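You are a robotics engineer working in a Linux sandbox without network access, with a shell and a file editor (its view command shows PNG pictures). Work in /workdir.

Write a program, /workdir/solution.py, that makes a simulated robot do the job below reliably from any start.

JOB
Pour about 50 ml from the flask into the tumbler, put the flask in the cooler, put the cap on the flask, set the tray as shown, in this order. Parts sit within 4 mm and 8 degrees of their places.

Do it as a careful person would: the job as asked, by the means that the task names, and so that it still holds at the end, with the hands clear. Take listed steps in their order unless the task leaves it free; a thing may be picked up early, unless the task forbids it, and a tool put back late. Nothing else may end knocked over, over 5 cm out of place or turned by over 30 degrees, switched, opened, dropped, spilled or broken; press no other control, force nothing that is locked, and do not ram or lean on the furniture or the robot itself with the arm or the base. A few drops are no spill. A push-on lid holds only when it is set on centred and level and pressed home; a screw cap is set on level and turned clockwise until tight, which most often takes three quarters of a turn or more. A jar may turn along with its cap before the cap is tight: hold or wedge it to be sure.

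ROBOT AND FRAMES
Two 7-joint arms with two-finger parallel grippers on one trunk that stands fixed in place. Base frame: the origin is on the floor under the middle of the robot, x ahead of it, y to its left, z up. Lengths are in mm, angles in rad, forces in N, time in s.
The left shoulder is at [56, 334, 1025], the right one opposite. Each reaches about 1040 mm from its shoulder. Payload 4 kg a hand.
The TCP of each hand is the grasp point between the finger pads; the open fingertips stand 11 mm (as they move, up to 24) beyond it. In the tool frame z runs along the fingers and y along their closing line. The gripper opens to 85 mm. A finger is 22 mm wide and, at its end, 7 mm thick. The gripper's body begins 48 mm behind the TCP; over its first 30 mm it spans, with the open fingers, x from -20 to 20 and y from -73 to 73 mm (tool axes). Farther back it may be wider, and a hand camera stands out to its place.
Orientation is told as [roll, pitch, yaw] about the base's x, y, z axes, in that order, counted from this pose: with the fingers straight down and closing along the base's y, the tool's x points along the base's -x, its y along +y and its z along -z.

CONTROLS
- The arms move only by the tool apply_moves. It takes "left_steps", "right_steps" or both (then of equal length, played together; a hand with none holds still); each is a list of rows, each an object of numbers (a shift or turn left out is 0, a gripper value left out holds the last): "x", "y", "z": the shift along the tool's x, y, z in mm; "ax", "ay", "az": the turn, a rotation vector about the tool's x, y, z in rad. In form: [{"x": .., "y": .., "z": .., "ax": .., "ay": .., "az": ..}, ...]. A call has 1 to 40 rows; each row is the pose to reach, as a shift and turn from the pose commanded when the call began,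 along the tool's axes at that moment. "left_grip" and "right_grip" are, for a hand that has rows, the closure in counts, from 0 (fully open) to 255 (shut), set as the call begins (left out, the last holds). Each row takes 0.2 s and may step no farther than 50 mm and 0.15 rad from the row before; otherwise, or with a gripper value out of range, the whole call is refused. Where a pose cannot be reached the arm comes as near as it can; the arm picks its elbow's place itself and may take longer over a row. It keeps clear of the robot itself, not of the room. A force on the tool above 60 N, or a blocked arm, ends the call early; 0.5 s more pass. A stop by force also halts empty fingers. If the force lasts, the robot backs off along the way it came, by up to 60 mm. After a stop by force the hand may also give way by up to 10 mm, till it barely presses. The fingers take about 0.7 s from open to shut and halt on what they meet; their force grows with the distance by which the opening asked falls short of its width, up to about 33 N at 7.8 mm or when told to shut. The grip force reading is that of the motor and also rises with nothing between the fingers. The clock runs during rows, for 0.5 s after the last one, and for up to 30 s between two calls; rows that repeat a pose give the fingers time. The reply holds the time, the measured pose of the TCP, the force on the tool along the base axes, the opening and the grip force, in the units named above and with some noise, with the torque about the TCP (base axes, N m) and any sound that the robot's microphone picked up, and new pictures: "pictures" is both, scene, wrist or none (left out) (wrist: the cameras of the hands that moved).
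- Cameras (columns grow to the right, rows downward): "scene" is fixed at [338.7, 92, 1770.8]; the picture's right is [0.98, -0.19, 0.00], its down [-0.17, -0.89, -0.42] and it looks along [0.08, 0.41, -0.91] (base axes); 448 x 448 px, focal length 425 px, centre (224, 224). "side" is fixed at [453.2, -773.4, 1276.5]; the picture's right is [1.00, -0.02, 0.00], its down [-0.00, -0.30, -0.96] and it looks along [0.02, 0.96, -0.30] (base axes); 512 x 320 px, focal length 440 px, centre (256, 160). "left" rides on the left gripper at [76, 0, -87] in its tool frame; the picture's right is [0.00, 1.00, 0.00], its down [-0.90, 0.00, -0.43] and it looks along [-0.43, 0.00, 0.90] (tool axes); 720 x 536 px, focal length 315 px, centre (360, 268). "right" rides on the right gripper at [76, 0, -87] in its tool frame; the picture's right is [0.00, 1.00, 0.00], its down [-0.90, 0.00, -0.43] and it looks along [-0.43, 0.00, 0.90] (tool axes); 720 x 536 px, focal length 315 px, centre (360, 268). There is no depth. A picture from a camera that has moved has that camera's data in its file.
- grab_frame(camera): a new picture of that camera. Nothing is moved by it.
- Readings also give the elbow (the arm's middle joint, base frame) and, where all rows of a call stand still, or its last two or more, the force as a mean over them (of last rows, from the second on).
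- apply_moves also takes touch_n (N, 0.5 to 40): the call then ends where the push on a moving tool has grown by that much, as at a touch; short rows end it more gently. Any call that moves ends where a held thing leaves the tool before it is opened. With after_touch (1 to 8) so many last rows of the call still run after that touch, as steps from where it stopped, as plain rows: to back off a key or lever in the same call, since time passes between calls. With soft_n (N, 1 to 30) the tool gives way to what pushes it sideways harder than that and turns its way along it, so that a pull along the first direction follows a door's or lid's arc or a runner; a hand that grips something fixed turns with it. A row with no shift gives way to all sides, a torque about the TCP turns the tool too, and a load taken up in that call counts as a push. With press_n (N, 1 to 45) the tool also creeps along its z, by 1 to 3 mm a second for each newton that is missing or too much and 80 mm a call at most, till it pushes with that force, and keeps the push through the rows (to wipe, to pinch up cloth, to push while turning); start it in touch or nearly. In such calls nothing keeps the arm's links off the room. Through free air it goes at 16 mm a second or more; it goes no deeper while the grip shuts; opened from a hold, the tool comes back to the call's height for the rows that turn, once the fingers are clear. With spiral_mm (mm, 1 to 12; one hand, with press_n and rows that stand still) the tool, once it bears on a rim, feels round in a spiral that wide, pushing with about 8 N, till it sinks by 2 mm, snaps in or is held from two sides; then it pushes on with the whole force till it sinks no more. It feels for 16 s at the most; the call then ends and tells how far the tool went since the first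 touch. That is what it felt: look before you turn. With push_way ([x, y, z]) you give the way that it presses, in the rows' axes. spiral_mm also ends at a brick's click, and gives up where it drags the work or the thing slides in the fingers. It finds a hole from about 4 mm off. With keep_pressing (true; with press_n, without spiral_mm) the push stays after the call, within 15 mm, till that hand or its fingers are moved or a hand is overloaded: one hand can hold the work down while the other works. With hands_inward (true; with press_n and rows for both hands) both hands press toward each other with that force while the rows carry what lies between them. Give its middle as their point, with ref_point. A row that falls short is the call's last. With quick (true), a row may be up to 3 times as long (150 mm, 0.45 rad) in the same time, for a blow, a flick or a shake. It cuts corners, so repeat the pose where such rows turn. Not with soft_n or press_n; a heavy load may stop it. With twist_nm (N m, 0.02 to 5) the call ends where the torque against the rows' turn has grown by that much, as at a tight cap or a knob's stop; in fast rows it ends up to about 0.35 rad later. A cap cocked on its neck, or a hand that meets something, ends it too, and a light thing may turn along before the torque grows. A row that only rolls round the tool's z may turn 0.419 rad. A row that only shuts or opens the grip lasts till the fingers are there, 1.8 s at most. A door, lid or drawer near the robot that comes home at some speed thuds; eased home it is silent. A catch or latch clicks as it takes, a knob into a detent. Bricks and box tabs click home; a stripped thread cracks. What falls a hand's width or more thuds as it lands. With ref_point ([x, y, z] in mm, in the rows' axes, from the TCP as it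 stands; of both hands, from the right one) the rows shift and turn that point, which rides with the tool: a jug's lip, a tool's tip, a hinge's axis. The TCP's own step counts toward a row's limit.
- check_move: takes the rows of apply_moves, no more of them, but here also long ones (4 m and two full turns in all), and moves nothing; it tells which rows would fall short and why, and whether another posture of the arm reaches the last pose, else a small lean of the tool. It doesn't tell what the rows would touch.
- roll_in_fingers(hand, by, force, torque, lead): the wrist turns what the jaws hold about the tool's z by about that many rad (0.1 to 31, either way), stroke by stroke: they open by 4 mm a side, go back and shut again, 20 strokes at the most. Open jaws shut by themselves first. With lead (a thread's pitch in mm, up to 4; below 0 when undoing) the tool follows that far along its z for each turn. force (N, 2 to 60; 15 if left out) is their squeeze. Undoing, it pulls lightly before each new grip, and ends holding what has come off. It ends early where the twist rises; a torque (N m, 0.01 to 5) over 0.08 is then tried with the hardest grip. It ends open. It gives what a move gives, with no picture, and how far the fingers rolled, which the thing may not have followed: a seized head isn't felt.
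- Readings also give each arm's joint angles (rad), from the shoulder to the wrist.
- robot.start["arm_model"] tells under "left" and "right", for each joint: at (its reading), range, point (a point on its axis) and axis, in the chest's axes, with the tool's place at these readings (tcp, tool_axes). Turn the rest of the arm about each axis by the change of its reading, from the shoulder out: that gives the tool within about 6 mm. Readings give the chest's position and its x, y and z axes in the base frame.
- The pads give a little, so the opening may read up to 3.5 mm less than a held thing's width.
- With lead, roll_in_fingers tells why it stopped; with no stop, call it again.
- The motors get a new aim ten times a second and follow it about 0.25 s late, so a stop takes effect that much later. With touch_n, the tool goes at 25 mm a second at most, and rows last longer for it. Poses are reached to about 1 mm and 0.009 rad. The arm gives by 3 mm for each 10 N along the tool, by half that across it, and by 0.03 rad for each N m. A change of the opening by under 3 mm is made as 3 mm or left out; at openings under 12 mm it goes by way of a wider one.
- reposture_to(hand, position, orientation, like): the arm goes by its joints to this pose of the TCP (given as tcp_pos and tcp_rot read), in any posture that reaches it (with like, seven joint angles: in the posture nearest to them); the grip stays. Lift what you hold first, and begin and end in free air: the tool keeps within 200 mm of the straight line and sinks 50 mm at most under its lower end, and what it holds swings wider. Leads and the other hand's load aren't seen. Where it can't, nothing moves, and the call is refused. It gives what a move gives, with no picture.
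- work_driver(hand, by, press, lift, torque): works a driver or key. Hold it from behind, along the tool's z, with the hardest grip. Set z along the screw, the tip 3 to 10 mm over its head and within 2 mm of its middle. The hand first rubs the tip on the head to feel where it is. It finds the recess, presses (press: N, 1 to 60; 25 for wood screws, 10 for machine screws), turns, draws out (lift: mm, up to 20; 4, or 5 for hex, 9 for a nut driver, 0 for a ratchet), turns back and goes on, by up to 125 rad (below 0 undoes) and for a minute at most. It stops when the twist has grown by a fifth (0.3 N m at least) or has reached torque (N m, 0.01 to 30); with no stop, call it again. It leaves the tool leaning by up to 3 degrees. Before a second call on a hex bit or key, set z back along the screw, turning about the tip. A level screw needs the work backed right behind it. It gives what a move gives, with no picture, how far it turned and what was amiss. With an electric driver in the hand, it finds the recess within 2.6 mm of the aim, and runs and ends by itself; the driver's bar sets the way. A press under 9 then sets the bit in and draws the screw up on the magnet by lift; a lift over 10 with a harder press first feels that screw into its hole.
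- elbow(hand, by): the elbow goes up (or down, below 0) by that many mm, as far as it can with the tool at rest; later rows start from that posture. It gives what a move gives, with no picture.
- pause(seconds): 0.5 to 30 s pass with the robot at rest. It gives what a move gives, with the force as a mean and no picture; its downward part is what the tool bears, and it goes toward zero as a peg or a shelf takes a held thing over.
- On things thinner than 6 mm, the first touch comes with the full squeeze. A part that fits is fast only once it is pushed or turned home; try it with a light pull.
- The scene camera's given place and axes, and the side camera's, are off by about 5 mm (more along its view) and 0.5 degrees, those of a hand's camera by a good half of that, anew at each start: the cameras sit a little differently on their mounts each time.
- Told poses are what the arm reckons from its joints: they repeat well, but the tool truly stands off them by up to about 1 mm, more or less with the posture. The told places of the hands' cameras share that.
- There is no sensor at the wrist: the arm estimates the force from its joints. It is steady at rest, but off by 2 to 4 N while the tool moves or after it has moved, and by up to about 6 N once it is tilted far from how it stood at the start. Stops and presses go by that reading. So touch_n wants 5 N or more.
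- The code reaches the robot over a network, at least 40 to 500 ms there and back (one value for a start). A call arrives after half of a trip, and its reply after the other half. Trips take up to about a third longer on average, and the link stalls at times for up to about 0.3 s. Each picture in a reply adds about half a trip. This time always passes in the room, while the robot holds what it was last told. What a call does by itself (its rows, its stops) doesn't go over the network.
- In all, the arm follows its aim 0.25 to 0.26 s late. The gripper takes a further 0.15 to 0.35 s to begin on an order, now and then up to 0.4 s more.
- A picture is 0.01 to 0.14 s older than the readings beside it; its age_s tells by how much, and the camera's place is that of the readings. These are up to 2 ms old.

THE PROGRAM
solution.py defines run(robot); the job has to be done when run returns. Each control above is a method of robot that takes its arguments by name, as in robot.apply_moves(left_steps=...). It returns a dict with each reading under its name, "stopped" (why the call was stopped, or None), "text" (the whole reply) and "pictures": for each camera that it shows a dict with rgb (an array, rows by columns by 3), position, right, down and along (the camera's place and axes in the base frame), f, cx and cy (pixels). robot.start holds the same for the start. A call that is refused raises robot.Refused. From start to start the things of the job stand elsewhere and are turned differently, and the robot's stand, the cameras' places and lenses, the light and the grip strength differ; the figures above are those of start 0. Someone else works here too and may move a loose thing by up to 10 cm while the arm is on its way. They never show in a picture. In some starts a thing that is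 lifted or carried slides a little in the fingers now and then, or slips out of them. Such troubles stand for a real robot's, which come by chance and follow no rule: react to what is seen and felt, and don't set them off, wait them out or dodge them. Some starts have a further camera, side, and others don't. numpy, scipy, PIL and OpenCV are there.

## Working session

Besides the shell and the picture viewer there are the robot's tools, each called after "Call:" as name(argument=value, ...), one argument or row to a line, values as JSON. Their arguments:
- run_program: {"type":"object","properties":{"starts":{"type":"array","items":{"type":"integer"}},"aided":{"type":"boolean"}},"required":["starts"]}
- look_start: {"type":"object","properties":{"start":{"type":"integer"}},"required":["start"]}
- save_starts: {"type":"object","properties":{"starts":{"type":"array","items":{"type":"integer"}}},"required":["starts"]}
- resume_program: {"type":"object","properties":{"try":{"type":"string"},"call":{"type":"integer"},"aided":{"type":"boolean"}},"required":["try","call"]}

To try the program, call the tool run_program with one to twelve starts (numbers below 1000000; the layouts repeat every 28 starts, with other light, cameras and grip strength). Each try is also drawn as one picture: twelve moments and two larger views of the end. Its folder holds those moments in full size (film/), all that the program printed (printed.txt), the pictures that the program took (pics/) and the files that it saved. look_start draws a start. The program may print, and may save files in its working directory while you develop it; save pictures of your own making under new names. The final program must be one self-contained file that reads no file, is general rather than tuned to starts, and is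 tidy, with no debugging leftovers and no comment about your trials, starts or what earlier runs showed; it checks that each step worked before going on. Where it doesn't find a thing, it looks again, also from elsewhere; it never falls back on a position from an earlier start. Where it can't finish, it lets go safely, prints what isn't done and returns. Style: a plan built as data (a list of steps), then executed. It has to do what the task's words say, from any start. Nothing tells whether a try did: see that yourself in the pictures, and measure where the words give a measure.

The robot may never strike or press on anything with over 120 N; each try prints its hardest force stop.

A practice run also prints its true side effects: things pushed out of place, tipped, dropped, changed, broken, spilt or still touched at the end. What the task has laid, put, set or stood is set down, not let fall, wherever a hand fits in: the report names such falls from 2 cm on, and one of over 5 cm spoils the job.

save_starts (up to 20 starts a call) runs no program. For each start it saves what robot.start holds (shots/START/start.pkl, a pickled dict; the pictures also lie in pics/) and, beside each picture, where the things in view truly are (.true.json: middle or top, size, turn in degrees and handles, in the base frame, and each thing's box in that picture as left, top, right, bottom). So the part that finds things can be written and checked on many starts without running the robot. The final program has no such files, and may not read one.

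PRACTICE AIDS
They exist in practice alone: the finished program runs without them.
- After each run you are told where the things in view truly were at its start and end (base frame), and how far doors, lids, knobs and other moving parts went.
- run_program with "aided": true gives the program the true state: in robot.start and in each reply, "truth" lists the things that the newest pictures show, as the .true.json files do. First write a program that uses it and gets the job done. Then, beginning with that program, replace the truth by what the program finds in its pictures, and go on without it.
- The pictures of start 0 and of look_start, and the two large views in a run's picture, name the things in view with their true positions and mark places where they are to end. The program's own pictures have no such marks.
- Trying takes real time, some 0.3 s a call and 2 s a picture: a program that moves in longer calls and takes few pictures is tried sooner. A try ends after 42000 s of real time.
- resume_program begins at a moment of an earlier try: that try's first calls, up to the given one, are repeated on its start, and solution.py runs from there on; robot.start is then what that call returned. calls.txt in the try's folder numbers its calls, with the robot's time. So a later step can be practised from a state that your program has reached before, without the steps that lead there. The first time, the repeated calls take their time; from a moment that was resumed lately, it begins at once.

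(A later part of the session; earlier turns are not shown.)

```bash
cd /workdir && cat src/h_pour.py; sed -n 1,60p src/a_geom.py; cat t_drop.py t_move.py t_perch.py t_flip.py t_flip2.py
```

```text
# ---------------------------------------------------------------- pouring

LIP = np.array([12.5, 0.0, 138.0])
RIM = 68.0
FLASK_INSIDE = [Prism(3, 90, 7.5, half=(16, 16)), Prism(90, 116, 25, 12.5), Prism(116, 138, 12.5)]
TUMBLER_INSIDE = Prism(8, RIM, 21.35, 25.07)
LOOKING = 0.25
AWKWARD = 1.6
TILTS = (LOOKING, 0.55, 0.9, 1.1, 1.3, 1.5, 1.68)


@functools.cache
def flask_cells():
    """Points that fill the flask, one for each 8 cubic millimetres."""
    grid = np.mgrid[-23.5:24:1, -23:24:2, 4:138:4].reshape(3, -1).T
    return grid[np.min([part.distance(grid) for part in FLASK_INSIDE], axis=0) <= 0]


def brimming_tilt(ml):
    """The tilt at which that much juice reaches the flask's lip."""
    tilts = np.linspace(1.8, 0.9, 46)
    kept = [((LIP - flask_cells()) @ (-np.sin(tilt), 0, np.cos(tilt)) > 0).sum() * 0.008 for tilt in tilts]
    return np.interp(ml, kept, tilts)


def head_for(ml):
    """How many ml must stand above the lip for that many to run over it, as over a weir, in one dip."""
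    return 7.8 + (ml + np.sqrt(ml ** 2 + 110 * ml)) / 2


def juice_in(tumbler, view):
    """The ml in the tumbler, from the height at which the edge of the juice shows through its mouth."""
    levels = np.arange(TUMBLER_INSIDE.z0, 54, 0.25)
    dark = np.clip((view.camera.grey - view.tones) @ (1, -1, 0), 0, 1.1).astype(np.float32)
    contrast = []
    for level in levels:
        rings = apply(tumbler.pose, [TUMBLER_INSIDE.ring(level, inset) for inset in (1.2, 0.5, -0.5, -1.2)])
        edge = rings.mean(0)
        mouth = edge + (view.eye - edge) * (RIM - level) / (view.eye[2] - edge[:, 2:])
        seen = np.linalg.norm((mouth - tumbler.pos)[:, :2], axis=1) < 23
        change = (0.5, 0.5, -0.5, -0.5) @ view.sample(dark, view.project(rings))
        contrast.append(change[seen].sum() / (seen.sum() + 4))
    level = levels[np.argmax(contrast)]
    area = np.pi * TUMBLER_INSIDE.radius((level + levels[0]) / 2) ** 2
    return area * (level - levels[0]) / 1000 if max(contrast) > 0.2 else 0.0


def pouring_pose(held, tumbler, heading, floor, tilt):
    """The hand's pose that tilts the flask toward the tumbler.

    Near upright the flask is high and well back, where the camera looks into the tumbler. Then its lip
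    comes over the tumbler, as low as it can while its foot stays `floor` above the table.
    """
    floor = np.interp(tilt, (LOOKING, 1.1), (85, floor))
    height = max(RIM + 9, floor + LIP[2] * np.cos(tilt) + (25 - LIP[0]) * np.sin(tilt))
    back = np.interp(tilt, (LOOKING, 0.9), (95, 5))
    lip = upright(*tumbler.pos, heading) @ frame((-back, 0, height), (0, tilt, 0))
    return lip @ frame(-LIP) @ inverse(held.pose)


class Job(Handler):
    """The handling, and the pouring."""

    def plan_pouring(self, arm, held, spot, *without):
        """The cost of the best way to pour into the tumbler at that pose, and the hand's poses at TILTS."""
        tumbler = make("tumbler", spot)
        options = [[pouring_pose(held, tumbler, heading, floor, tilt) for tilt in TILTS]
                   for heading in np.arange(24) * np.pi / 12 for floor in (22, 45)]
        obstacles = self.obstacles(self.nearest("tumbler"), *without) + [tumbler]
        return self.cheapest(arm, options, arm.bulk(50, held), obstacles, tumbler.pos[None] + UP * RIM)

    def take_flask(self, step):
        """Pick up the flask; before that, stand the tumbler elsewhere if there is no good way to pour where it is."""
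        def later_cost(flask, arm, held, most=np.inf):
            pouring = self.plan_pouring(arm, held, self.nearest("tumbler").pose, flask)[0]
            return self.plan_seating(arm, held, step.then, flask)[0] + pouring if pouring < most else np.inf

        flask, tumbler = self.nearest("flask"), self.nearest("tumbler")
        if not self.plan_grasp(flask, functools.partial(later_cost, flask, most=AWKWARD)):
            arm = self.arm_for(flask.pos)
            _, width, poses = next(grasps(flask))
            held = gripped(flask, poses[0], width)
            _, spot = min([(0.0, tumbler.pose), *self.free_spots(tumbler)],
                          key=lambda option: option[0] + self.plan_pouring(arm, held, option[1], flask)[0])
            if spot is not tumbler.pose:
                self.set_aside("tumbler", spot)
        self.juice = self.gauge_flask()
        return self.take("flask", later_cost)

    def gauge_flask(self):
        """Measure from two sides how high the juice stands in the flask; gives its ml."""
        for aside in (0.0, 0.4, -0.4):
            flask = self.nearest("flask")
            arm, others = self.arm_for(flask.pos), self.things(flask)
            own = np.arctan2(*(flask.pos - arm.shoulder)[1::-1])
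            views = [self.look(flask.pos + UP * 60, 250, own + aside + turn, [arm], 1.0) for turn in (0.9, -0.9)]
            tops = [make("juice", raised(flask.pose, level)) for level in (self.level, *range(30, 80, 8))]
            juice, backing = max((fit(top, views, (5, 5, 8, 0, 0, 0.08), others, reach=10.0) for top in tops),
                                 key=lambda found: sharpness(found[0], views, others))
            if backing > 0.33:
                self.level = juice.pos[2] - TABLE
                self.loose[self.loose.index(flask)] = filled_flask(raised(juice.pose, -self.level), self.level)
                return 2.16 * (self.level - FLASK_INSIDE[0].z0)
            self.find_again(flask)
        raise Trouble("the juice in the flask is not to be seen")

    def aim_flask(self, arm, steady=0.0):
        """Bring the flask to the tumbler; gives the hand's pose for each tilt, and the ml in the tumbler.

        A tumbler that is seen less than `steady` from where it was has not moved, and the two places are averaged.
        """
        for _ in range(4):
            tumbler = self.nearest("tumbler")
            planned, poses = tumbler.pose, self.plan_pouring(arm, arm.held, tumbler.pose)[1]
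            if poses is None:
                raise Trouble("there is no room to pour")
            self.go(arm, poses[0], then=poses[1:])
            view = self.watch(arm)
            if not self.confirm(tumbler, [view], 8.0, 0.45):
                break
            if gap(planned, tumbler.pose) < steady:
                tumbler.pose = shifted(planned, (tumbler.pos - planned[:3, 3]) / 3)
            if gap(planned, tumbler.pose) < 5:
                floor = round(apply(poses[3] @ arm.held.pose, (25, 0, 0))[2] - TABLE)
                heading = heading_of(poses[0] @ arm.held.pose @ frame(rot=(np.pi, 0, 0)))
                return functools.partial(pouring_pose, arm.held, tumbler, heading, floor), juice_in(tumbler, view)
        raise Trouble("the tumbler is not seen where it was")

    def dip(self, arm, pose_at, brimming, steepest):
        """Tilt the flask past the brim, hold it for two seconds, and raise it briskly."""
        ready = min(1.3, brimming - 0.1)
        reply = arm.follow([[pose_at(tilt) for tilt in np.linspace(LOOKING, ready, 14)[1:]]], 15.0, 0.06)
        if not reply["stopped"] and stride(arm.pose, pose_at(ready), 4, 0.03) < 1:
            tilts = [*np.linspace(ready, steepest, 11)[1:], *[steepest] * 10, *np.linspace(steepest, 1.0, 10)[1:]]
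            arm.play([pose_at(tilt) for tilt in tilts])
            ready = 1.0
        self.check_hold(arm)
        arm.follow([[pose_at(tilt) for tilt in np.linspace(ready, LOOKING, 10)[1:]]], 15.0, 0.06)

    def pour(self, step):
        """Pour in dips, the first well short of what is wanted, and measure the tumbler after each.

        What a dip gave corrects the estimate of the flask's juice, the more so the larger the dip was meant to be.
        """
        arm = self.holder() or self.take_flask(step)
        pose_at, poured = self.aim_flask(arm)
        for _ in range(6):
            if poured > 0.93 * step.ml:
                break
            wanted = min(step.ml - poured, 0.65 * step.ml)
            self.dip(arm, pose_at, brimming_tilt(self.juice), brimming_tilt(self.juice - head_for(wanted)))
            before, (pose_at, poured) = poured, self.aim_flask(arm, 2.0)
            gone = max(0.0, poured - before)
            self.juice += np.clip(head_for(gone) - head_for(wanted), -28, 20) * wanted / (wanted + 5) - gone
        if poured < 0.86 * step.ml:
            raise Trouble(f"only {poured:.0f} ml have gone in")
        print(f"The tumbler holds about {poured:.0f} ml.")
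import contextlib
import functools
import itertools
import operator
from typing import NamedTuple

import cv2
import numpy as np
from scipy.spatial.transform import Rotation

# ---------------------------------------------------------------- geometry

TABLE = 740.0
UP = np.array([0.0, 0.0, 1.0])
first, second = operator.itemgetter(0), operator.itemgetter(1)


def unit(v):
    return v / (np.linalg.norm(v, axis=-1, keepdims=True) + 1e-12)


def wrap(angle):
    return (angle + np.pi) % (2 * np.pi) - np.pi


def frame(pos=(0, 0, 0), rot=(0, 0, 0)):
    """A 4 x 4 pose from a position and a rotation vector or matrix."""
    pose = np.eye(4)
    rot = np.asarray(rot, float)
    pose[:3, :3] = rot if rot.ndim == 2 else cv2.Rodrigues(rot)[0]
    pose[:3, 3] = pos
    return pose


def upright(x, y, z, yaw=0.0):
    return frame((x, y, z), (0, 0, yaw))


def inverse(pose):
    return np.linalg.inv(pose)


def apply(pose, points):
    return np.asarray(points, float) @ pose[:3, :3].T + pose[:3, 3]


def unapply(pose, points):
    return (np.asarray(points, float) - pose[:3, 3]) @ pose[:3, :3]


def shifted(pose, by):
    return frame(by) @ pose


def raised(pose, height):
    return shifted(pose, UP * height)


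def turned(pose, rotvec, pivot):
    return frame(pivot, rotvec) @ frame(-np.asarray(pivot)) @ pose

DROP=('cap','saucer','lid','picks','stirrer','handle')
_follow=Arm.follow; DROPPED=set(); STEP=[None]; RNG=[None]
def follow(self,legs,step=45.,swing=.13,ease=1,**o):
    if self.held and self.held.kind in DROP and traceback.extract_stack()[-2].name=='travel' and STEP[0] not in DROPPED:
        DROPPED.add(STEP[0])
        RNG[0]=RNG[0] or np.random.default_rng(int(abs(self.aim[0,3])*1000))
        poses=[self.aim]
        for leg in legs: poses+=paced([poses[-1],*leg],step,swing,ease)+leg[-1:]
        poses=poses[1:]; k=min(int(RNG[0].integers(1,max(2,len(poses)-5))),30)
        self.play(poses[:k]); self.play(poses[k:k+3],self.opening+9); r=self.play([self.aim]*2,0.)
        return dict(r,stopped='drop %d'%len(LOG))
    return _follow(self,legs,step,swing,ease,**o)
Arm.follow=follow
_co2=carry_out
def carry_out(job,step):
    STEP[0]=step.name
    try: _co2(job,step)
    except Exception as e:
        print('FAILED',step.name,repr(e),len(LOG))
        if not isinstance(e,Trouble): traceback.print_exc(limit=-3)
        job.withdraw()

# emulate moved things by displacing the belief
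MRNG=[None]; MOVED=set()
def displace(job,body,lo=20,hi=100):
    rng=MRNG[0]=MRNG[0] or np.random.default_rng(int(abs(job.tray.pos[0])*1000))
    group=[body]
    if body.kind in('stirrer','handle'):
        block=job.nearest('block'); group=[o for o in job.loose if gap(o.pose,block.pose)<40]; body=block
    for _ in range(300):
        d=rng.uniform(lo,hi); a=rng.uniform(0,6.28); ch=shifted(turned(np.eye(4),UP*rng.normal(0,.15),body.pos),(d*np.cos(a),d*np.sin(a),0))
        p=unapply(job.table.pose,apply(ch,body.pos))
        if abs(p[0])<400 and abs(p[1])<175 and all(clearance([raised(ch@o.pose,3)],o.skin(),job.things(*group),30,False)>22 for o in group):
            for o in group: o.pose=ch@o.pose
            OUT.append('[%s %.0f]'%(body.kind,d)); return
_take=Job.take
def take(self,kind,later):
    if STEP[0] not in MOVED: MOVED.add(STEP[0]); displace(self,self.nearest(kind))
    return _take(self,kind,later)
Job.take=take
_aim=Job.aim_flask
def aim_flask(self,arm):
    if 'aim' not in MOVED: MOVED.add('aim'); displace(self,self.nearest('tumbler'))
    return _aim(self,arm)
Job.aim_flask=aim_flask
_seat=Job.seat
def seat(self,arm,step):
    if step.name=='far saucer' and 'tray' not in MOVED:
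        MOVED.add('tray'); d=MRNG[0].uniform(12,70); self.move_tray(self.tray.pose@upright(d*.8,-d*.6,0,.05)); OUT.append('[tray %.0f]'%d)
    return _seat(self,arm,step)
Job.seat=seat
STEP=[None]; _co2=carry_out
def carry_out(job,step): STEP[0]=step.name; _co2(job,step)

_seat=Handler.seat; PERCHED=set(); PR=np.random.default_rng(5)
def seat(self,arm,step):
    if step.kind not in ('cap','saucer','cup','tumbler','pot','lid','picks') or not step.name or step.name in PERCHED: return _seat(self,arm,step)
    PERCHED.add(step.name); heading=heading_of(self.plan_seating(arm,arm.held,step)[1][0])
    a=int(abs(arm.aim[0,3])*1000)%628/100; off=np.array([np.cos(a),np.sin(a),0])*(step.play+2.5)
    over=lambda h: raised(seating_pose(arm.held,shifted(self.place(step),off),heading),h)
    self.go(arm,over(step.approach),then=[over(0)]); self.watch(arm,True); arm.move(over(step.rim+4),3.)
    arm.move(over(-8),1.5,touch_n=5); print('perch',step.name,len(LOG),'%.1f'%self.standing_off(arm,step))
Handler.seat=seat

_put=Handler.put; FLIPPED=set()
def put(self,step):
    if step.name in ('cap on the flask','far saucer','lid on the pot') and step.name not in FLIPPED:
        FLIPPED.add(step.name)
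        def opts(arm,held,*without):
            spots=[s[:3,3] for _,s in sorted(self.free_spots(held.at(self.tray.pose)),key=first)[:24:4]]
            O=[[hand_pose(s+UP*up,h,-1.0) for up in (62,110)] for s in spots for h in np.arange(12)*np.pi/6]
            return self.cheapest(arm,O,arm.bulk(held.span+8),self.obstacles(*without),np.array(spots))
        arm=self.take(step.kind,lambda body,arm,held: opts(arm,held,body)[0] if tilt_of(hand_pose((0,0,0),0,-1.)@held.pose)>2.0 else np.inf)
        P=opts(arm,arm.held)[1]; self.go(arm,P[1],then=P[:1]); arm.move(P[0]); arm.grip(85.); arm.grip(85.)
        print('flip',step.name,len(LOG)); raise Trouble('flipped')
    return _put(self,step)
ACTIONS[Put]=_loud(put)
_ff=Scene.find_fallen
def find_fallen(self,kind,near):
    b=_ff(self,kind,near); T=[t for t in LOG[-1]['truth'] or () if {'picks':'toothpick','pot':'plum'}.get(kind,kind) in t['name']]
    t=min(T,key=lambda t:np.linalg.norm(b.middle-t['centre'])) if T else None
    print('  found',kind,len(LOG),b.middle.round().tolist(),round(np.degrees(tilt_of(b.pose))),t and (t['centre'],t['tilt'])); return b
Scene.find_fallen=find_fallen

_put=Handler.put; FLIPPED=set()
def put(self,step):
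    if step.name in ('cap on the flask','far saucer','lid on the pot') and step.name not in FLIPPED:
        FLIPPED.add(step.name)
        def opts(arm,held,*without):
            spots=[s[:3,3] for _,s in sorted(self.free_spots(held.at(self.tray.pose)),key=first)[:24:4]]
            O=[[hand_pose(s+UP*up,h,-1.0) for up in (62,110)] for s in spots for h in np.arange(12)*np.pi/6]
            return self.cheapest(arm,O,arm.bulk(held.span+8),self.obstacles(*without),np.array(spots))
        arm=self.take(step.kind,lambda body,arm,held: opts(arm,held,body)[0] if tilt_of(hand_pose((0,0,0),0,-1.)@held.pose)>2.0 else np.inf)
        P=opts(arm,arm.held)[1]; self.go(arm,P[1],then=P[:1]); arm.move(P[0]); arm.move(raised(P[0],-45),2.,touch_n=6); arm.grip(85.); arm.grip(85.); arm.rise(60)
        print('flip',step.name,len(LOG)); raise Trouble('flipped')
    return _put(self,step)
ACTIONS[Put]=_loud(put)
_ff=Scene.find_fallen
def find_fallen(self,kind,near):
    b=_ff(self,kind,near); T=[t for t in LOG[-1]['truth'] or () if {'picks':'toothpick','pot':'plum'}.get(kind,kind) in t['name']]
    t=min(T,key=lambda t:np.linalg.norm(b.middle-t['centre'])) if T else None
    print('  found',kind,len(LOG),b.middle.round().tolist(),round(np.degrees(tilt_of(b.pose))),t and (t['centre'],t['tilt'])); return b
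Scene.find_fallen=find_fallen

PLAN[:]=[s for s in PLAN if s.name in ('finding the things','far saucer','plum pot','lid on the pot')]
```

```bash
cd /workdir && cat src/*.py > solution.py && awk 'length>120' solution.py | wc -l && python -m pyflakes solution.py 2>/dev/null; python -c "import ast;ast.parse(open('solution.py').read())" && cp solution.py final_032.py
```

```text
0
```

Call:
run_program(
  starts=[260,261,262,263,264,265,266,267,268,269,270,276],
)

```text
start 260: the program ran to its end; ended at 629 s after 358 calls; force stops 0; side effects: none; picture: runs/032_start260/film.png
truly, at the start (base frame, mm): flask middle [118.0, -656.0, 809.0], turned -163.0 degrees; tumbler middle [378.0, -381.0, 774.0], turned 37.0 degrees; cooler top [470.0, -549.0, 748.0], turned 45.0 degrees; bamboo drinks tray middle [479.0, -484.0, 760.0], turned -135.0 degrees; wooden saucer middle [572.0, -290.0, 748.0], turned -147.0 degrees; wooden saucer middle [734.0, -146.0, 748.0], turned -156.0 degrees; blue tea cup middle [661.0, -359.0, 774.0], turned -20.0 degrees; drink stirrer middle [671.0, -256.0, 799.0], turned -135.0 degrees; drink stirrer middle [704.0, -290.0, 799.0], turned -135.0 degrees; smoked plum pot middle [307.0, -638.0, 758.0], turned -123.0 degrees; toothpick pot middle [252.0, -536.0, 769.0], turned -65.0 degrees; wooden pot lid middle [211.0, -745.0, 755.0], turned 149.0 degrees; carrying handle middle [716.0, -245.0, 833.0], turned -135.0 degrees; leaflet middle [644.0, -631.0, 873.0], turned -134.0 degrees
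truly, at the end (base frame, mm): flask middle [470.0, -550.0, 817.0], turned 44.0 degrees; tumbler middle [519.0, -386.0, 794.0], turned 52.0 degrees; cooler top [470.0, -549.0, 748.0], turned 45.0 degrees; bamboo drinks tray middle [479.0, -484.0, 760.0], turned -135.0 degrees; wooden saucer middle [578.0, -445.0, 756.0], turned -147.0 degrees; wooden saucer middle [520.0, -386.0, 756.0], turned -171.0 degrees; blue tea cup middle [577.0, -445.0, 794.0], turned -35.0 degrees; drink stirrer middle [488.0, -441.0, 802.0], turned -150.0 degrees; drink stirrer middle [523.0, -475.0, 802.0], turned 119.0 degrees; smoked plum pot middle [380.0, -526.0, 766.0], turned -63.0 degrees; toothpick pot middle [430.0, -599.0, 777.0], turned 85.0 degrees; wooden pot lid middle [379.0, -526.0, 794.0], turned 180.0 degrees; carrying handle middle [479.0, -484.0, 836.0], turned -135.0 degrees; cap middle [470.0, -550.0, 881.0], turned -17.0 degrees; leaflet middle [644.0, -631.0, 873.0], turned -134.0 degrees
juice into the tumbler: there is no clear way for the hand; trying again
The tumbler holds about 48 ml.

start 261: the program ran to its end; ended at 765 s after 412 calls; force stops 0; side effects: none; picture: runs/032_start261/film.png
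truly, at the start (base frame, mm): flask middle [360.0, -728.0, 809.0], turned 124.0 degrees; tumbler middle [290.0, -552.0, 774.0], turned -135.0 degrees; cooler top [512.0, -491.0, 748.0], turned 43.0 degrees; bamboo drinks tray middle [523.0, -427.0, 760.0], turned -137.0 degrees; wooden saucer middle [599.0, -213.0, 748.0], turned 96.0 degrees; wooden saucer middle [704.0, -318.0, 748.0], turned -110.0 degrees; blue tea cup middle [851.0, -178.0, 774.0], turned -46.0 degrees; drink stirrer middle [718.0, -219.0, 799.0], turned -137.0 degrees; drink stirrer middle [751.0, -254.0, 799.0], turned -137.0 degrees; smoked plum pot middle [375.0, -582.0, 758.0], turned 162.0 degrees; toothpick pot middle [376.0, -361.0, 769.0], turned 50.0 degrees; wooden pot lid middle [218.0, -671.0, 755.0], turned 83.0 degrees; carrying handle middle [764.0, -209.0, 833.0], turned -137.0 degrees; cap middle [345.0, -413.0, 748.0], turned -32.0 degrees; handle divider middle [117.0, -746.0, 809.0], turned -135.0 degrees; leaflet middle [706.0, -550.0, 873.0], turned -134.0 degrees
truly, at the end (base frame, mm): flask middle [515.0, -494.0, 817.0], turned 132.0 degrees; tumbler middle [566.0, -331.0, 794.0], turned -91.0 degrees; cooler top [513.0, -492.0, 748.0], turned 43.0 degrees; bamboo drinks tray middle [523.0, -427.0, 760.0], turned -137.0 degrees; wooden saucer middle [567.0, -330.0, 756.0], turned 76.0 degrees; wooden saucer middle [623.0, -390.0, 756.0], turned -111.0 degrees; blue tea cup middle [623.0, -390.0, 794.0], turned 13.0 degrees; drink stirrer middle [569.0, -420.0, 802.0], turned 148.0 degrees; drink stirrer middle [535.0, -382.0, 802.0], turned -137.0 degrees; smoked plum pot middle [422.0, -466.0, 766.0], turned -154.0 degrees; toothpick pot middle [472.0,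 -541.0, 777.0], turned 64.0 degrees; wooden pot lid middle [422.0, -466.0, 794.0], turned 97.0 degrees; carrying handle middle [523.0, -427.0, 836.0], turned -136.0 degrees; cap middle [515.0, -494.0, 881.0], turned 27.0 degrees; leaflet middle [706.0, -550.0, 873.0], turned -134.0 degrees
The tumbler holds about 49 ml.
near saucer: the hand did not arrive (stopped in row 5 (right hand): the held thing left the tool; the commanded pose is now the measured one); trying again

start 262: the program ran to its end; ended at 933 s after 528 calls; force stops 0; side effects: none; picture: runs/032_start262/film.png
truly, at the start (base frame, mm): flask middle [527.0, -320.0, 809.0], turned -179.0 degrees; tumbler middle [533.0, -241.0, 774.0], turned -3.0 degrees; cooler top [660.0, -97.0, 748.0], turned 90.0 degrees; bamboo drinks tray middle [620.0, -45.0, 760.0], turned -90.0 degrees; wooden saucer middle [477.0, 100.0, 748.0], turned -19.0 degrees; wooden saucer middle [579.0, 157.0, 748.0], turned -63.0 degrees; blue tea cup middle [789.0, 286.0, 774.0], turned 130.0 degrees; drink stirrer middle [576.0, 270.0, 799.0], turned -90.0 degrees; drink stirrer middle [624.0, 270.0, 799.0], turned -90.0 degrees; smoked plum pot middle [613.0, -265.0, 758.0], turned 71.0 degrees; toothpick pot middle [557.0, -398.0, 769.0], turned -167.0 degrees; wooden pot lid middle [782.0, -380.0, 755.0], turned 98.0 degrees; carrying handle middle [600.0, 310.0, 833.0], turned -90.0 degrees; drilled block middle [600.0, 292.0, 756.0], turned 0.0 degrees; cap middle [493.0, -453.0, 748.0], turned -117.0 degrees
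truly, at the end (base frame, mm): flask middle [660.0, -97.0, 817.0], turned -89.0 degrees; tumbler middle [579.0, 53.0, 794.0], turned 11.0 degrees; cooler top [660.0, -97.0, 748.0], turned 90.0 degrees; bamboo drinks tray middle [620.0, -45.0, 760.0], turned -90.0 degrees; wooden saucer middle [580.0, 53.0, 756.0], turned -44.0 degrees; wooden saucer middle [661.0, 53.0, 756.0], turned -63.0 degrees; blue tea cup middle [661.0, 53.0, 794.0], turned 101.0 degrees; drink stirrer middle [596.0, -8.0, 802.0], turned -30.0 degrees; drink stirrer middle [644.0, -9.0, 802.0], turned 180.0 degrees; smoked plum pot middle [580.0, -144.0, 766.0], turned 131.0 degrees; toothpick pot middle [668.0, -160.0, 777.0], turned -124.0 degrees; wooden pot lid middle [580.0, -144.0, 794.0], turned 84.0 degrees; carrying handle middle [631.0, 301.0, 763.0], turned -170.0 degrees; handle divider middle [560.0, -545.0, 809.0], turned -90.0 degrees; scrubbing brush middle [415.0, -570.0, 779.0], turned -90.0 degrees; folded blue t-shirt middle [435.0, 536.0, 770.0], turned -89.0 degrees
The tumbler holds about 48 ml.
handle: the hand did not arrive (stopped in row 5 (left hand): the held thing left the tool; the commanded pose is now the measured one); trying again
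handle: no hand can get at the handle; trying again
handle: no hand can get at the handle; trying again
handle: no hand can get at the handle; trying again
handle: no hand can get at the handle; trying again
Stopped: no hand can get at the handle. Not done: handle.

start 263: the program ran to its end; ended at 582 s after 329 calls; force stops 0; side effects: none; picture: runs/032_start263/film.png
truly, at the start (base frame, mm): flask middle [332.0, -684.0, 809.0], turned 128.0 degrees; tumbler middle [270.0, -546.0, 774.0], turned -157.0 degrees; cooler top [476.0, -545.0, 748.0], turned 46.0 degrees; bamboo drinks tray middle [484.0, -480.0, 760.0], turned -134.0 degrees; wooden saucer middle [596.0, -305.0, 748.0], turned -11.0 degrees; wooden saucer middle [662.0, -376.0, 748.0], turned -64.0 degrees; blue tea cup middle [768.0, -334.0, 774.0], turned 169.0 degrees; drink stirrer middle [635.0, -203.0, 799.0], turned -145.0 degrees; drink stirrer middle [662.0, -242.0, 799.0], turned -145.0 degrees; smoked plum pot middle [166.0, -571.0, 758.0], turned 111.0 degrees; toothpick pot middle [279.0, -716.0, 769.0], turned 134.0 degrees; wooden pot lid middle [273.0, -804.0, 755.0], turned 133.0 degrees; carrying handle middle [681.0, -200.0, 833.0], turned -145.0 degrees; leaflet middle [652.0, -618.0, 873.0], turned -136.0 degrees; drilled block middle [666.0, -210.0, 756.0], turned -55.0 degrees; folded blue t-shirt middle [757.0, 71.0, 770.0], turned -134.0 degrees
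truly, at the end (base frame, mm): flask middle [477.0, -544.0, 817.0], turned 136.0 degrees; tumbler middle [523.0, -381.0, 794.0], turned -111.0 degrees; cooler top [476.0, -545.0, 748.0], turned 46.0 degrees; bamboo drinks tray middle [484.0, -480.0, 760.0], turned -134.0 degrees; wooden saucer middle [524.0, -381.0, 756.0], turned -9.0 degrees; wooden saucer middle [583.0, -439.0, 756.0], turned -64.0 degrees; blue tea cup middle [582.0, -439.0, 794.0], turned 155.0 degrees; drink stirrer middle [493.0, -438.0, 802.0], turned -134.0 degrees; drink stirrer middle [527.0, -471.0, 802.0], turned -149.0 degrees; smoked plum pot middle [386.0, -524.0, 766.0], turned 96.0 degrees; toothpick pot middle [438.0, -596.0, 777.0], turned 150.0 degrees; wooden pot lid middle [386.0, -524.0, 794.0], turned 149.0 degrees; carrying handle middle [484.0, -480.0, 836.0], turned -134.0 degrees; cap middle [477.0, -544.0, 881.0], turned -97.0 degrees; leaflet middle [652.0, -618.0, 873.0], turned -136.0 degrees
The tumbler holds about 49 ml.

start 264: the program ran to its end; ended at 713 s after 380 calls; force stops 0; side effects: none; picture: runs/032_start264/film.png
truly, at the start (base frame, mm): flask middle [678.0, -456.0, 809.0], turned -76.0 degrees; tumbler middle [848.0, -324.0, 774.0], turned 102.0 degrees; cooler top [693.0, -83.0, 748.0], turned 96.0 degrees; bamboo drinks tray middle [648.0, -35.0, 760.0], turned -84.0 degrees; wooden saucer middle [635.0, 171.0, 748.0], turned -177.0 degrees; wooden saucer middle [812.0, 283.0, 748.0], turned 85.0 degrees; blue tea cup middle [771.0, 208.0, 774.0], turned -94.0 degrees; drink stirrer middle [602.0, 244.0, 799.0], turned -94.0 degrees; drink stirrer middle [650.0, 241.0, 799.0], turned -94.0 degrees; smoked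 plum pot middle [690.0, -247.0, 758.0], turned -142.0 degrees; toothpick pot middle [590.0, -262.0, 769.0], turned 68.0 degrees; wooden pot lid middle [590.0, -337.0, 755.0], turned 62.0 degrees; carrying handle middle [628.0, 283.0, 833.0], turned -94.0 degrees; drilled block middle [627.0, 265.0, 756.0], turned -4.0 degrees
truly, at the end (base frame, mm): flask middle [694.0, -81.0, 817.0], turned 5.0 degrees; tumbler middle [596.0, 58.0, 794.0], turned 94.0 degrees; cooler top [693.0, -83.0, 748.0], turned 96.0 degrees; bamboo drinks tray middle [648.0, -35.0, 760.0], turned -84.0 degrees; wooden saucer middle [679.0, 66.0, 756.0], turned 99.0 degrees; wooden saucer middle [596.0, 57.0, 756.0], turned 17.0 degrees; blue tea cup middle [678.0, 66.0, 794.0], turned -102.0 degrees; drink stirrer middle [620.0, -1.0, 802.0], turned -23.0 degrees; drink stirrer middle [668.0, 4.0, 802.0], turned -174.0 degrees; smoked plum pot middle [620.0, -139.0, 766.0], turned -90.0 degrees; toothpick pot middle [709.0, -144.0, 777.0], turned 120.0 degrees; wooden pot lid middle [619.0, -139.0, 794.0], turned 69.0 degrees; carrying handle middle [648.0, -35.0, 836.0], turned -84.0 degrees; scrubbing brush middle [465.0, -570.0, 779.0], turned -90.0 degrees; folded blue t-shirt middle [485.0, 536.0, 770.0], turned -89.0 degrees; handle divider middle [610.0, -545.0, 809.0], turned -90.0 degrees
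The tumbler holds about 47 ml.

start 265: the program ran to its end; ended at 677 s after 353 calls; force stops 0; side effects: none; picture: runs/032_start265/film.png
truly, at the start (base frame, mm): flask middle [564.0, -266.0, 809.0], turned 148.0 degrees; tumbler middle [534.0, -386.0, 774.0], turned -80.0 degrees; cooler top [670.0, -84.0, 748.0], turned 87.0 degrees; bamboo drinks tray middle [633.0, -30.0, 760.0], turned -93.0 degrees; wooden saucer middle [678.0, 168.0, 748.0], turned 1.0 degrees; wooden saucer middle [784.0, 262.0, 748.0], turned -168.0 degrees; blue tea cup middle [650.0, 370.0, 774.0], turned -64.0 degrees; drink stirrer middle [540.0, 246.0, 799.0], turned -92.0 degrees; drink stirrer middle [588.0, 244.0, 799.0], turned -92.0 degrees; smoked plum pot middle [646.0, -393.0, 758.0], turned -175.0 degrees; toothpick pot middle [660.0, -327.0, 769.0], turned -49.0 degrees; wooden pot lid middle [675.0, -234.0, 755.0], turned -64.0 degrees; carrying handle middle [566.0, 285.0, 833.0], turned -92.0 degrees; drilled block middle [565.0, 267.0, 756.0], turned -2.0 degrees; handle divider middle [560.0, -545.0, 809.0], turned -90.0 degrees; scrubbing brush middle [415.0, -570.0, 779.0], turned -90.0 degrees
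truly, at the end (base frame, mm): flask middle [671.0, -84.0, 817.0], turned 178.0 degrees; tumbler middle [597.0, 70.0, 794.0], turned -68.0 degrees; cooler top [670.0, -84.0, 748.0], turned 87.0 degrees; bamboo drinks tray middle [633.0, -30.0, 760.0], turned -93.0 degrees; wooden saucer middle [680.0, 66.0, 756.0], turned -3.0 degrees; wooden saucer middle [598.0, 71.0, 756.0], turned 143.0 degrees; blue tea cup middle [680.0, 66.0, 794.0], turned -81.0 degrees; drink stirrer middle [611.0, 8.0, 802.0], turned -60.0 degrees; drink stirrer middle [657.0, 5.0, 802.0], turned 176.0 degrees; smoked plum pot middle [587.0, -128.0, 766.0], turned -149.0 degrees; toothpick pot middle [675.0, -147.0, 777.0], turned -8.0 degrees; wooden pot lid middle [587.0, -128.0, 793.0], turned -82.0 degrees; carrying handle middle [633.0, -30.0, 836.0], turned -93.0 degrees; handle divider middle [560.0, -545.0, 809.0], turned -90.0 degrees; folded blue t-shirt middle [435.0, 536.0, 770.0], turned -89.0 degrees; scrubbing brush middle [415.0, -570.0, 779.0], turned -90.0 degrees
The tumbler holds about 48 ml.

start 266: the program ran to its end; ended at 700 s after 371 calls; force stops 0; side effects: none; picture: runs/032_start266/film.png
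truly, at the start (base frame, mm): flask middle [485.0, -458.0, 809.0], turned -57.0 degrees; tumbler middle [500.0, -348.0, 774.0], turned 91.0 degrees; cooler top [616.0, -209.0, 748.0], turned 91.0 degrees; bamboo drinks tray middle [575.0, -158.0, 760.0], turned -89.0 degrees; wooden saucer middle [473.0, 45.0, 748.0], turned -39.0 degrees; wooden saucer middle [531.0, 273.0, 748.0], turned 69.0 degrees; blue tea cup middle [567.0, 39.0, 774.0], turned 5.0 degrees; drink stirrer middle [542.0, 145.0, 799.0], turned -87.0 degrees; drink stirrer middle [590.0, 147.0, 799.0], turned -87.0 degrees; smoked plum pot middle [751.0, -538.0, 758.0], turned 22.0 degrees; toothpick pot middle [718.0, -459.0, 769.0], turned 15.0 degrees; wooden pot lid middle [691.0, -359.0, 755.0], turned 106.0 degrees; carrying handle middle [564.0, 186.0, 833.0], turned -87.0 degrees
truly, at the end (base frame, mm): flask middle [616.0, -209.0, 817.0], turned -80.0 degrees; tumbler middle [532.0, -61.0, 794.0], turned 123.0 degrees; cooler top [616.0, -209.0, 748.0], turned 91.0 degrees; bamboo drinks tray middle [575.0, -158.0, 760.0], turned -89.0 degrees; wooden saucer middle [615.0, -59.0, 756.0], turned -37.0 degrees; wooden saucer middle [532.0, -60.0, 756.0], turned 22.0 degrees; blue tea cup middle [615.0, -60.0, 794.0], turned 6.0 degrees; drink stirrer middle [598.0, -121.0, 802.0], turned -134.0 degrees; drink stirrer middle [551.0, -121.0, 802.0], turned 166.0 degrees; smoked plum pot middle [538.0, -259.0, 766.0], turned 98.0 degrees; toothpick pot middle [624.0, -273.0, 777.0], turned 94.0 degrees; wooden pot lid middle [538.0, -259.0, 793.0], turned 107.0 degrees; carrying handle middle [575.0, -158.0, 836.0], turned -89.0 degrees; handle divider middle [510.0, -645.0, 809.0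], turned -90.0 degrees; folded blue t-shirt middle [385.0, 436.0, 770.0], turned -89.0 degrees; scrubbing brush middle [365.0, -670.0, 779.0], turned -90.0 degrees
The tumbler holds about 49 ml.

start 267: the program ran to its end; ended at 991 s after 521 calls; force stops 0; side effects: none; picture: runs/032_start267/film.png
truly, at the start (base frame, mm): flask middle [580.0, -387.0, 809.0], turned -88.0 degrees; tumbler middle [577.0, -255.0, 774.0], turned -171.0 degrees; cooler top [719.0, -100.0, 748.0], turned 90.0 degrees; bamboo drinks tray middle [679.0, -49.0, 760.0], turned -90.0 degrees; wooden saucer middle [571.0, 172.0, 748.0], turned -68.0 degrees; wooden saucer middle [721.0, 165.0, 748.0], turned -68.0 degrees; blue tea cup middle [794.0, 274.0, 774.0], turned 19.0 degrees; drink stirrer middle [622.0, 265.0, 799.0], turned -81.0 degrees; drink stirrer middle [669.0, 272.0, 799.0], turned -81.0 degrees; smoked plum pot middle [728.0, -254.0, 758.0], turned -68.0 degrees; toothpick pot middle [782.0, -402.0, 769.0], turned 145.0 degrees; wooden pot lid middle [673.0, -363.0, 755.0], turned 83.0 degrees; carrying handle middle [640.0, 308.0, 833.0], turned -81.0 degrees; drilled block middle [642.0, 290.0, 756.0], turned 9.0 degrees; scrubbing brush middle [465.0, -570.0, 779.0], turned -90.0 degrees; handle divider middle [610.0, -545.0, 809.0], turned -90.0 degrees
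truly, at the end (base frame, mm): flask middle [721.0, -99.0, 817.0], turned -89.0 degrees; tumbler middle [637.0, 48.0, 794.0], turned -156.0 degrees; cooler top [720.0, -100.0, 748.0], turned 90.0 degrees; bamboo drinks tray middle [679.0, -49.0, 760.0], turned -90.0 degrees; wooden saucer middle [637.0, 48.0, 756.0], turned -98.0 degrees; wooden saucer middle [718.0, 50.0, 756.0], turned -98.0 degrees; blue tea cup middle [718.0, 50.0, 794.0], turned -11.0 degrees; drink stirrer middle [704.0, -12.0, 802.0], turned 106.0 degrees; drink stirrer middle [656.0, -12.0, 802.0], turned -180.0 degrees; smoked plum pot middle [641.0, -149.0, 766.0], turned -8.0 degrees; toothpick pot middle [728.0, -163.0, 777.0], turned -154.0 degrees; wooden pot lid middle [641.0, -148.0, 794.0], turned 83.0 degrees; carrying handle middle [679.0, -49.0, 836.0], turned -90.0 degrees; scrubbing brush middle [465.0, -570.0, 779.0], turned -90.0 degrees; folded blue t-shirt middle [485.0, 536.0, 770.0], turned -89.0 degrees; handle divider middle [610.0, -545.0, 809.0], turned -90.0 degrees
The tumbler holds about 48 ml.
far stirrer: the hand did not arrive (stopped in row 14 (left hand): the held thing left the tool; the commanded pose is now the measured one); trying again
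handle: the handle is not in the fingers; trying again

start 268: the program ran to its end; ended at 646 s after 349 calls; force stops 0; side effects: none; picture: runs/032_start268/film.png
truly, at the start (base frame, mm): flask middle [806.0, 400.0, 809.0], turned -150.0 degrees; tumbler middle [618.0, 367.0, 774.0], turned 45.0 degrees; cooler top [521.0, 463.0, 748.0], turned 134.0 degrees; bamboo drinks tray middle [456.0, 473.0, 760.0], turned -46.0 degrees; wooden saucer middle [266.0, 581.0, 748.0], turned 18.0 degrees; wooden saucer middle [362.0, 836.0, 748.0], turned -64.0 degrees; blue tea cup middle [333.0, 659.0, 774.0], turned -19.0 degrees; drink stirrer middle [220.0, 653.0, 799.0], turned -48.0 degrees; drink stirrer middle [255.0, 685.0, 799.0], turned -48.0 degrees; smoked plum pot middle [576.0, 248.0, 758.0], turned 169.0 degrees; toothpick pot middle [688.0, 309.0, 769.0], turned 99.0 degrees; wooden pot lid middle [666.0, 131.0, 755.0], turned 35.0 degrees; carrying handle middle [210.0, 699.0, 833.0], turned -48.0 degrees; scrubbing brush middle [696.0, -39.0, 779.0], turned -45.0 degrees
truly, at the end (base frame, mm): flask middle [522.0, 464.0, 817.0], turned -136.0 degrees; tumbler middle [357.0, 513.0, 794.0], turned 74.0 degrees; cooler top [521.0, 463.0, 748.0], turned 134.0 degrees; bamboo drinks tray middle [456.0, 473.0, 760.0], turned -46.0 degrees; wooden saucer middle [417.0, 571.0, 756.0], turned 62.0 degrees; wooden saucer middle [358.0, 515.0, 756.0], turned -126.0 degrees; blue tea cup middle [417.0, 571.0, 794.0], turned -35.0 degrees; drink stirrer middle [413.0, 482.0, 802.0], turned 30.0 degrees; drink stirrer middle [448.0, 517.0, 802.0], turned 29.0 degrees; smoked plum pot middle [497.0, 374.0, 766.0], turned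 123.0 degrees; toothpick pot middle [570.0, 424.0, 777.0], turned -128.0 degrees; wooden pot lid middle [497.0, 374.0, 794.0], turned 48.0 degrees; carrying handle middle [456.0, 473.0, 836.0], turned -46.0 degrees; cap middle [522.0, 464.0, 881.0], turned 134.0 degrees; leaflet middle [628.0, 635.0, 873.0], turned -45.0 degrees
The tumbler holds about 47 ml.

start 269: the program ran to its end; ended at 710 s after 359 calls; force stops 0; side effects: none; picture: runs/032_start269/film.png
truly, at the start (base frame, mm): flask middle [477.0, -480.0, 809.0], turned 125.0 degrees; tumbler middle [587.0, -435.0, 774.0], turned 55.0 degrees; cooler top [641.0, -149.0, 748.0], turned 80.0 degrees; bamboo drinks tray middle [610.0, -91.0, 760.0], turned -100.0 degrees; wooden saucer middle [550.0, 130.0, 748.0], turned -124.0 degrees; wooden saucer middle [663.0, 116.0, 748.0], turned -171.0 degrees; blue tea cup middle [809.0, 203.0, 774.0], turned 12.0 degrees; drink stirrer middle [571.0, 227.0, 799.0], turned -78.0 degrees; drink stirrer middle [618.0, 237.0, 799.0], turned -78.0 degrees; smoked plum pot middle [764.0, -371.0, 758.0], turned -101.0 degrees; toothpick pot middle [518.0, -334.0, 769.0], turned -82.0 degrees; wooden pot lid middle [675.0, -413.0, 755.0], turned 5.0 degrees; carrying handle middle [586.0, 271.0, 833.0], turned -78.0 degrees; drilled block middle [590.0, 253.0, 756.0], turned 12.0 degrees
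truly, at the end (base frame, mm): flask middle [641.0, -150.0, 817.0], turned 168.0 degrees; tumbler middle [586.0, 10.0, 794.0], turned 106.0 degrees; cooler top [641.0, -149.0, 748.0], turned 80.0 degrees; bamboo drinks tray middle [611.0, -91.0, 760.0], turned -100.0 degrees; wooden saucer middle [587.0, 12.0, 756.0], turned -163.0 degrees; wooden saucer middle [667.0, -2.0, 756.0], turned 150.0 degrees; blue tea cup middle [667.0, -2.0, 794.0], turned 2.0 degrees; drink stirrer middle [640.0, -58.0, 802.0], turned -99.0 degrees; drink stirrer middle [593.0, -51.0, 802.0], turned -39.0 degrees; smoked plum pot middle [554.0, -183.0, 766.0], turned -65.0 degrees; toothpick pot middle [639.0, -212.0, 777.0], turned -46.0 degrees; wooden pot lid middle [554.0, -183.0, 793.0], turned 10.0 degrees; carrying handle middle [611.0, -91.0, 836.0], turned -99.0 degrees; handle divider middle [560.0, -595.0, 809.0], turned -90.0 degrees; folded blue t-shirt middle [435.0, 486.0, 770.0], turned -89.0 degrees; scrubbing brush middle [415.0, -620.0, 779.0], turned -90.0 degrees
The tumbler holds about 47 ml.

start 270: the program ran to its end; ended at 765 s after 443 calls; force stops 0; side effects: none; picture: runs/032_start270/film.png
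truly, at the start (base frame, mm): flask middle [738.0, -390.0, 809.0], turned 70.0 degrees; tumbler middle [634.0, -326.0, 774.0], turned 68.0 degrees; cooler top [710.0, -133.0, 748.0], turned 92.0 degrees; bamboo drinks tray middle [668.0, -82.0, 760.0], turned -88.0 degrees; wooden saucer middle [550.0, 156.0, 748.0], turned 78.0 degrees; wooden saucer middle [640.0, 325.0, 748.0], turned 134.0 degrees; blue tea cup middle [856.0, 164.0, 774.0], turned 81.0 degrees; drink stirrer middle [673.0, 154.0, 799.0], turned -85.0 degrees; drink stirrer middle [720.0, 158.0, 799.0], turned -85.0 degrees; smoked plum pot middle [732.0, -488.0, 758.0], turned 7.0 degrees; toothpick pot middle [829.0, -448.0, 769.0], turned 99.0 degrees; wooden pot lid middle [725.0, -290.0, 755.0], turned -106.0 degrees; carrying handle middle [693.0, 196.0, 833.0], turned -85.0 degrees
truly, at the end (base frame, mm): flask middle [710.0, -132.0, 817.0], turned 90.0 degrees; tumbler middle [624.0, 15.0, 794.0], turned 104.0 degrees; cooler top [710.0, -133.0, 748.0], turned 92.0 degrees; bamboo drinks tray middle [668.0, -82.0, 760.0], turned -88.0 degrees; wooden saucer middle [705.0, 16.0, 756.0], turned 80.0 degrees; wooden saucer middle [624.0, 15.0, 756.0], turned 92.0 degrees; blue tea cup middle [705.0, 16.0, 794.0], turned 112.0 degrees; drink stirrer middle [692.0, -44.0, 802.0], turned -158.0 degrees; drink stirrer middle [645.0, -46.0, 802.0], turned -73.0 degrees; smoked plum pot middle [632.0, -183.0, 766.0], turned 84.0 degrees; toothpick pot middle [720.0, -195.0, 777.0], turned -168.0 degrees; wooden pot lid middle [632.0, -183.0, 794.0], turned -89.0 degrees; carrying handle middle [668.0, -82.0, 836.0], turned -88.0 degrees; scrubbing brush middle [465.0, -620.0, 779.0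], turned -90.0 degrees; folded blue t-shirt middle [485.0, 486.0, 770.0], turned -89.0 degrees; handle divider middle [610.0, -595.0, 809.0], turned -90.0 degrees
The tumbler holds about 47 ml.
far stirrer: the stirrer is not in the fingers; trying again

start 276: the program ran to its end; ended at 727 s after 386 calls; force stops 0; side effects: none; picture: runs/032_start276/film.png
truly, at the start (base frame, mm): flask middle [143.0, -615.0, 809.0], turned -40.0 degrees; tumbler middle [398.0, -805.0, 774.0], turned 139.0 degrees; cooler top [479.0, -528.0, 748.0], turned 54.0 degrees; bamboo drinks tray middle [478.0, -463.0, 760.0], turned -126.0 degrees; wooden saucer middle [591.0, -224.0, 748.0], turned -41.0 degrees; wooden saucer middle [655.0, -336.0, 748.0], turned -158.0 degrees; blue tea cup middle [793.0, -435.0, 774.0], turned -166.0 degrees; drink stirrer middle [686.0, -207.0, 799.0], turned -123.0 degrees; drink stirrer middle [726.0, -233.0, 799.0], turned -123.0 degrees; smoked plum pot middle [323.0, -629.0, 758.0], turned -102.0 degrees; toothpick pot middle [127.0, -712.0, 769.0], turned -163.0 degrees; wooden pot lid middle [277.0, -739.0, 755.0], turned -62.0 degrees; carrying handle middle [728.0, -187.0, 833.0], turned -123.0 degrees; leaflet middle [614.0, -657.0, 873.0], turned -136.0 degrees; cap middle [247.0, -582.0, 748.0], turned -60.0 degrees
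truly, at the end (base frame, mm): flask middle [481.0, -529.0, 817.0], turned -36.0 degrees; tumbler middle [503.0, -359.0, 794.0], turned -108.0 degrees; cooler top [479.0, -528.0, 748.0], turned 54.0 degrees; bamboo drinks tray middle [478.0, -463.0, 760.0], turned -126.0 degrees; wooden saucer middle [504.0, -359.0, 756.0], turned -16.0 degrees; wooden saucer middle [568.0, -408.0, 756.0], turned -149.0 degrees; blue tea cup middle [568.0, -408.0, 794.0], turned 173.0 degrees; drink stirrer middle [518.0, -447.0, 802.0], turned -156.0 degrees; drink stirrer middle [481.0, -419.0, 802.0], turned -141.0 degrees; smoked plum pot middle [386.0, -520.0, 766.0], turned -21.0 degrees; toothpick pot middle [448.0, -584.0, 777.0], turned -4.0 degrees; wooden pot lid middle [386.0, -520.0, 794.0], turned -37.0 degrees; carrying handle middle [478.0, -463.0, 836.0], turned -127.0 degrees; cap middle [481.0, -529.0, 881.0], turned -18.0 degrees; leaflet middle [614.0, -657.0, 873.0], turned -136.0 degrees
The tumbler holds about 48 ml.
```

```bash
cd /workdir && cmp solution.py final_032.py; ls runs/032_start262/pics | grep png | tail -60 | tr '\n' ' '; echo; cat sheet.py; tail -150 runs/032_start262/calls.txt | cut -c1-130 | head -70
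```

```text
349_left.png 353_left.png 356_left.png 359_left.png 362_left.png 365_left.png 368_left.png 372_left.png 375_left.png 378_left.png 381_left.png 384_left.png 387_left.png 390_left.png 394_left.png 397_left.png 400_left.png 407_left.png 410_left.png 413_left.png 416_left.png 426_left.png 429_left.png 434_left.png 446_left.png 455_right.png 458_right.png 463_left.png 466_left.png 469_left.png 473_right.png 477_right.png 480_right.png 483_right.png 488_left.png 491_left.png 494_left.png 498_right.png 501_right.png 505_right.png 508_right.png 513_left.png 516_left.png 519_left.png 523_right.png 526_right.png 529_right.png 532_right.png 538_left.png 541_left.png 544_left.png 548_right.png 551_right.png 554_right.png 557_right.png 562_left.png 565_left.png 568_left.png 573_right.png 576_right.png 
from dev import *
import sys
F=sorted(glob.glob(f'runs/{sys.argv[1]}/pics/*.png'))[int(sys.argv[2]):int(sys.argv[3]) or None:int(sys.argv[4]) if len(sys.argv)>4 else 1]
ims=[]
for f in F:
    im=cv2.resize(enh(cv2.imread(f)[...,::-1].copy()),None,fx=.45,fy=.45,interpolation=cv2.INTER_AREA)[::-1,::-1].copy(); cv2.putText(im,os.path.basename(f)[:-4],(3,15),0,.5,(255,255,0),1); ims.append(im)
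grid(ims,4)
379 680.5 s reposture_to
380 683.5 s reposture_to
381 683.7 s check_move
382 686.3 s apply_moves
383 686.3 s grab_frame
384 686.5 s check_move
385 689.5 s apply_moves
386 689.6 s grab_frame
387 691.8 s elbow
388 691.9 s check_move
389 694.6 s apply_moves
390 694.7 s grab_frame
391 699.7 s elbow
392 699.8 s check_move
393 704.5 s apply_moves
394 707.1 s reposture_to
395 709.4 s reposture_to
396 711.6 s reposture_to
397 717.3 s reposture_to
398 721.0 s reposture_to
399 724.0 s reposture_to
400 724.2 s check_move
401 727.4 s apply_moves
402 727.4 s grab_frame
403 744.0 s elbow
404 744.3 s check_move
405 746.3 s apply_moves
406 750.1 s reposture_to
407 754.0 s reposture_to
408 754.1 s check_move
409 757.5 s apply_moves
410 757.5 s grab_frame
411 757.7 s check_move
412 760.5 s apply_moves
413 760.5 s grab_frame
414 762.9 s reposture_to
415 765.0 s reposture_to
416 765.2 s check_move
417 768.8 s apply_moves
418 768.8 s grab_frame
419 769.0 s check_move
420 771.2 s apply_moves
421 771.3 s grab_frame
422 771.5 s check_move
423 774.4 s apply_moves
424 774.5 s grab_frame
425 777.7 s reposture_to
426 777.8 s check_move
427 780.6 s apply_moves
428 780.6 s grab_frame
429 780.8 s check_move
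430 783.8 s apply_moves
431 783.9 s grab_frame
432 788.9 s check_move
433 792.7 s apply_moves
434 792.7 s grab_frame
435 792.9 s check_move
436 795.3 s apply_moves
437 795.3 s grab_frame
438 797.5 s reposture_to
439 799.7 s reposture_to
440 799.9 s check_move
441 803.7 s apply_moves
442 803.7 s grab_frame
443 803.9 s check_move
444 806.1 s apply_moves
445 806.2 s grab_frame
446 806.4 s check_move
447 809.3 s apply_moves
448 809.4 s grab_frame
```

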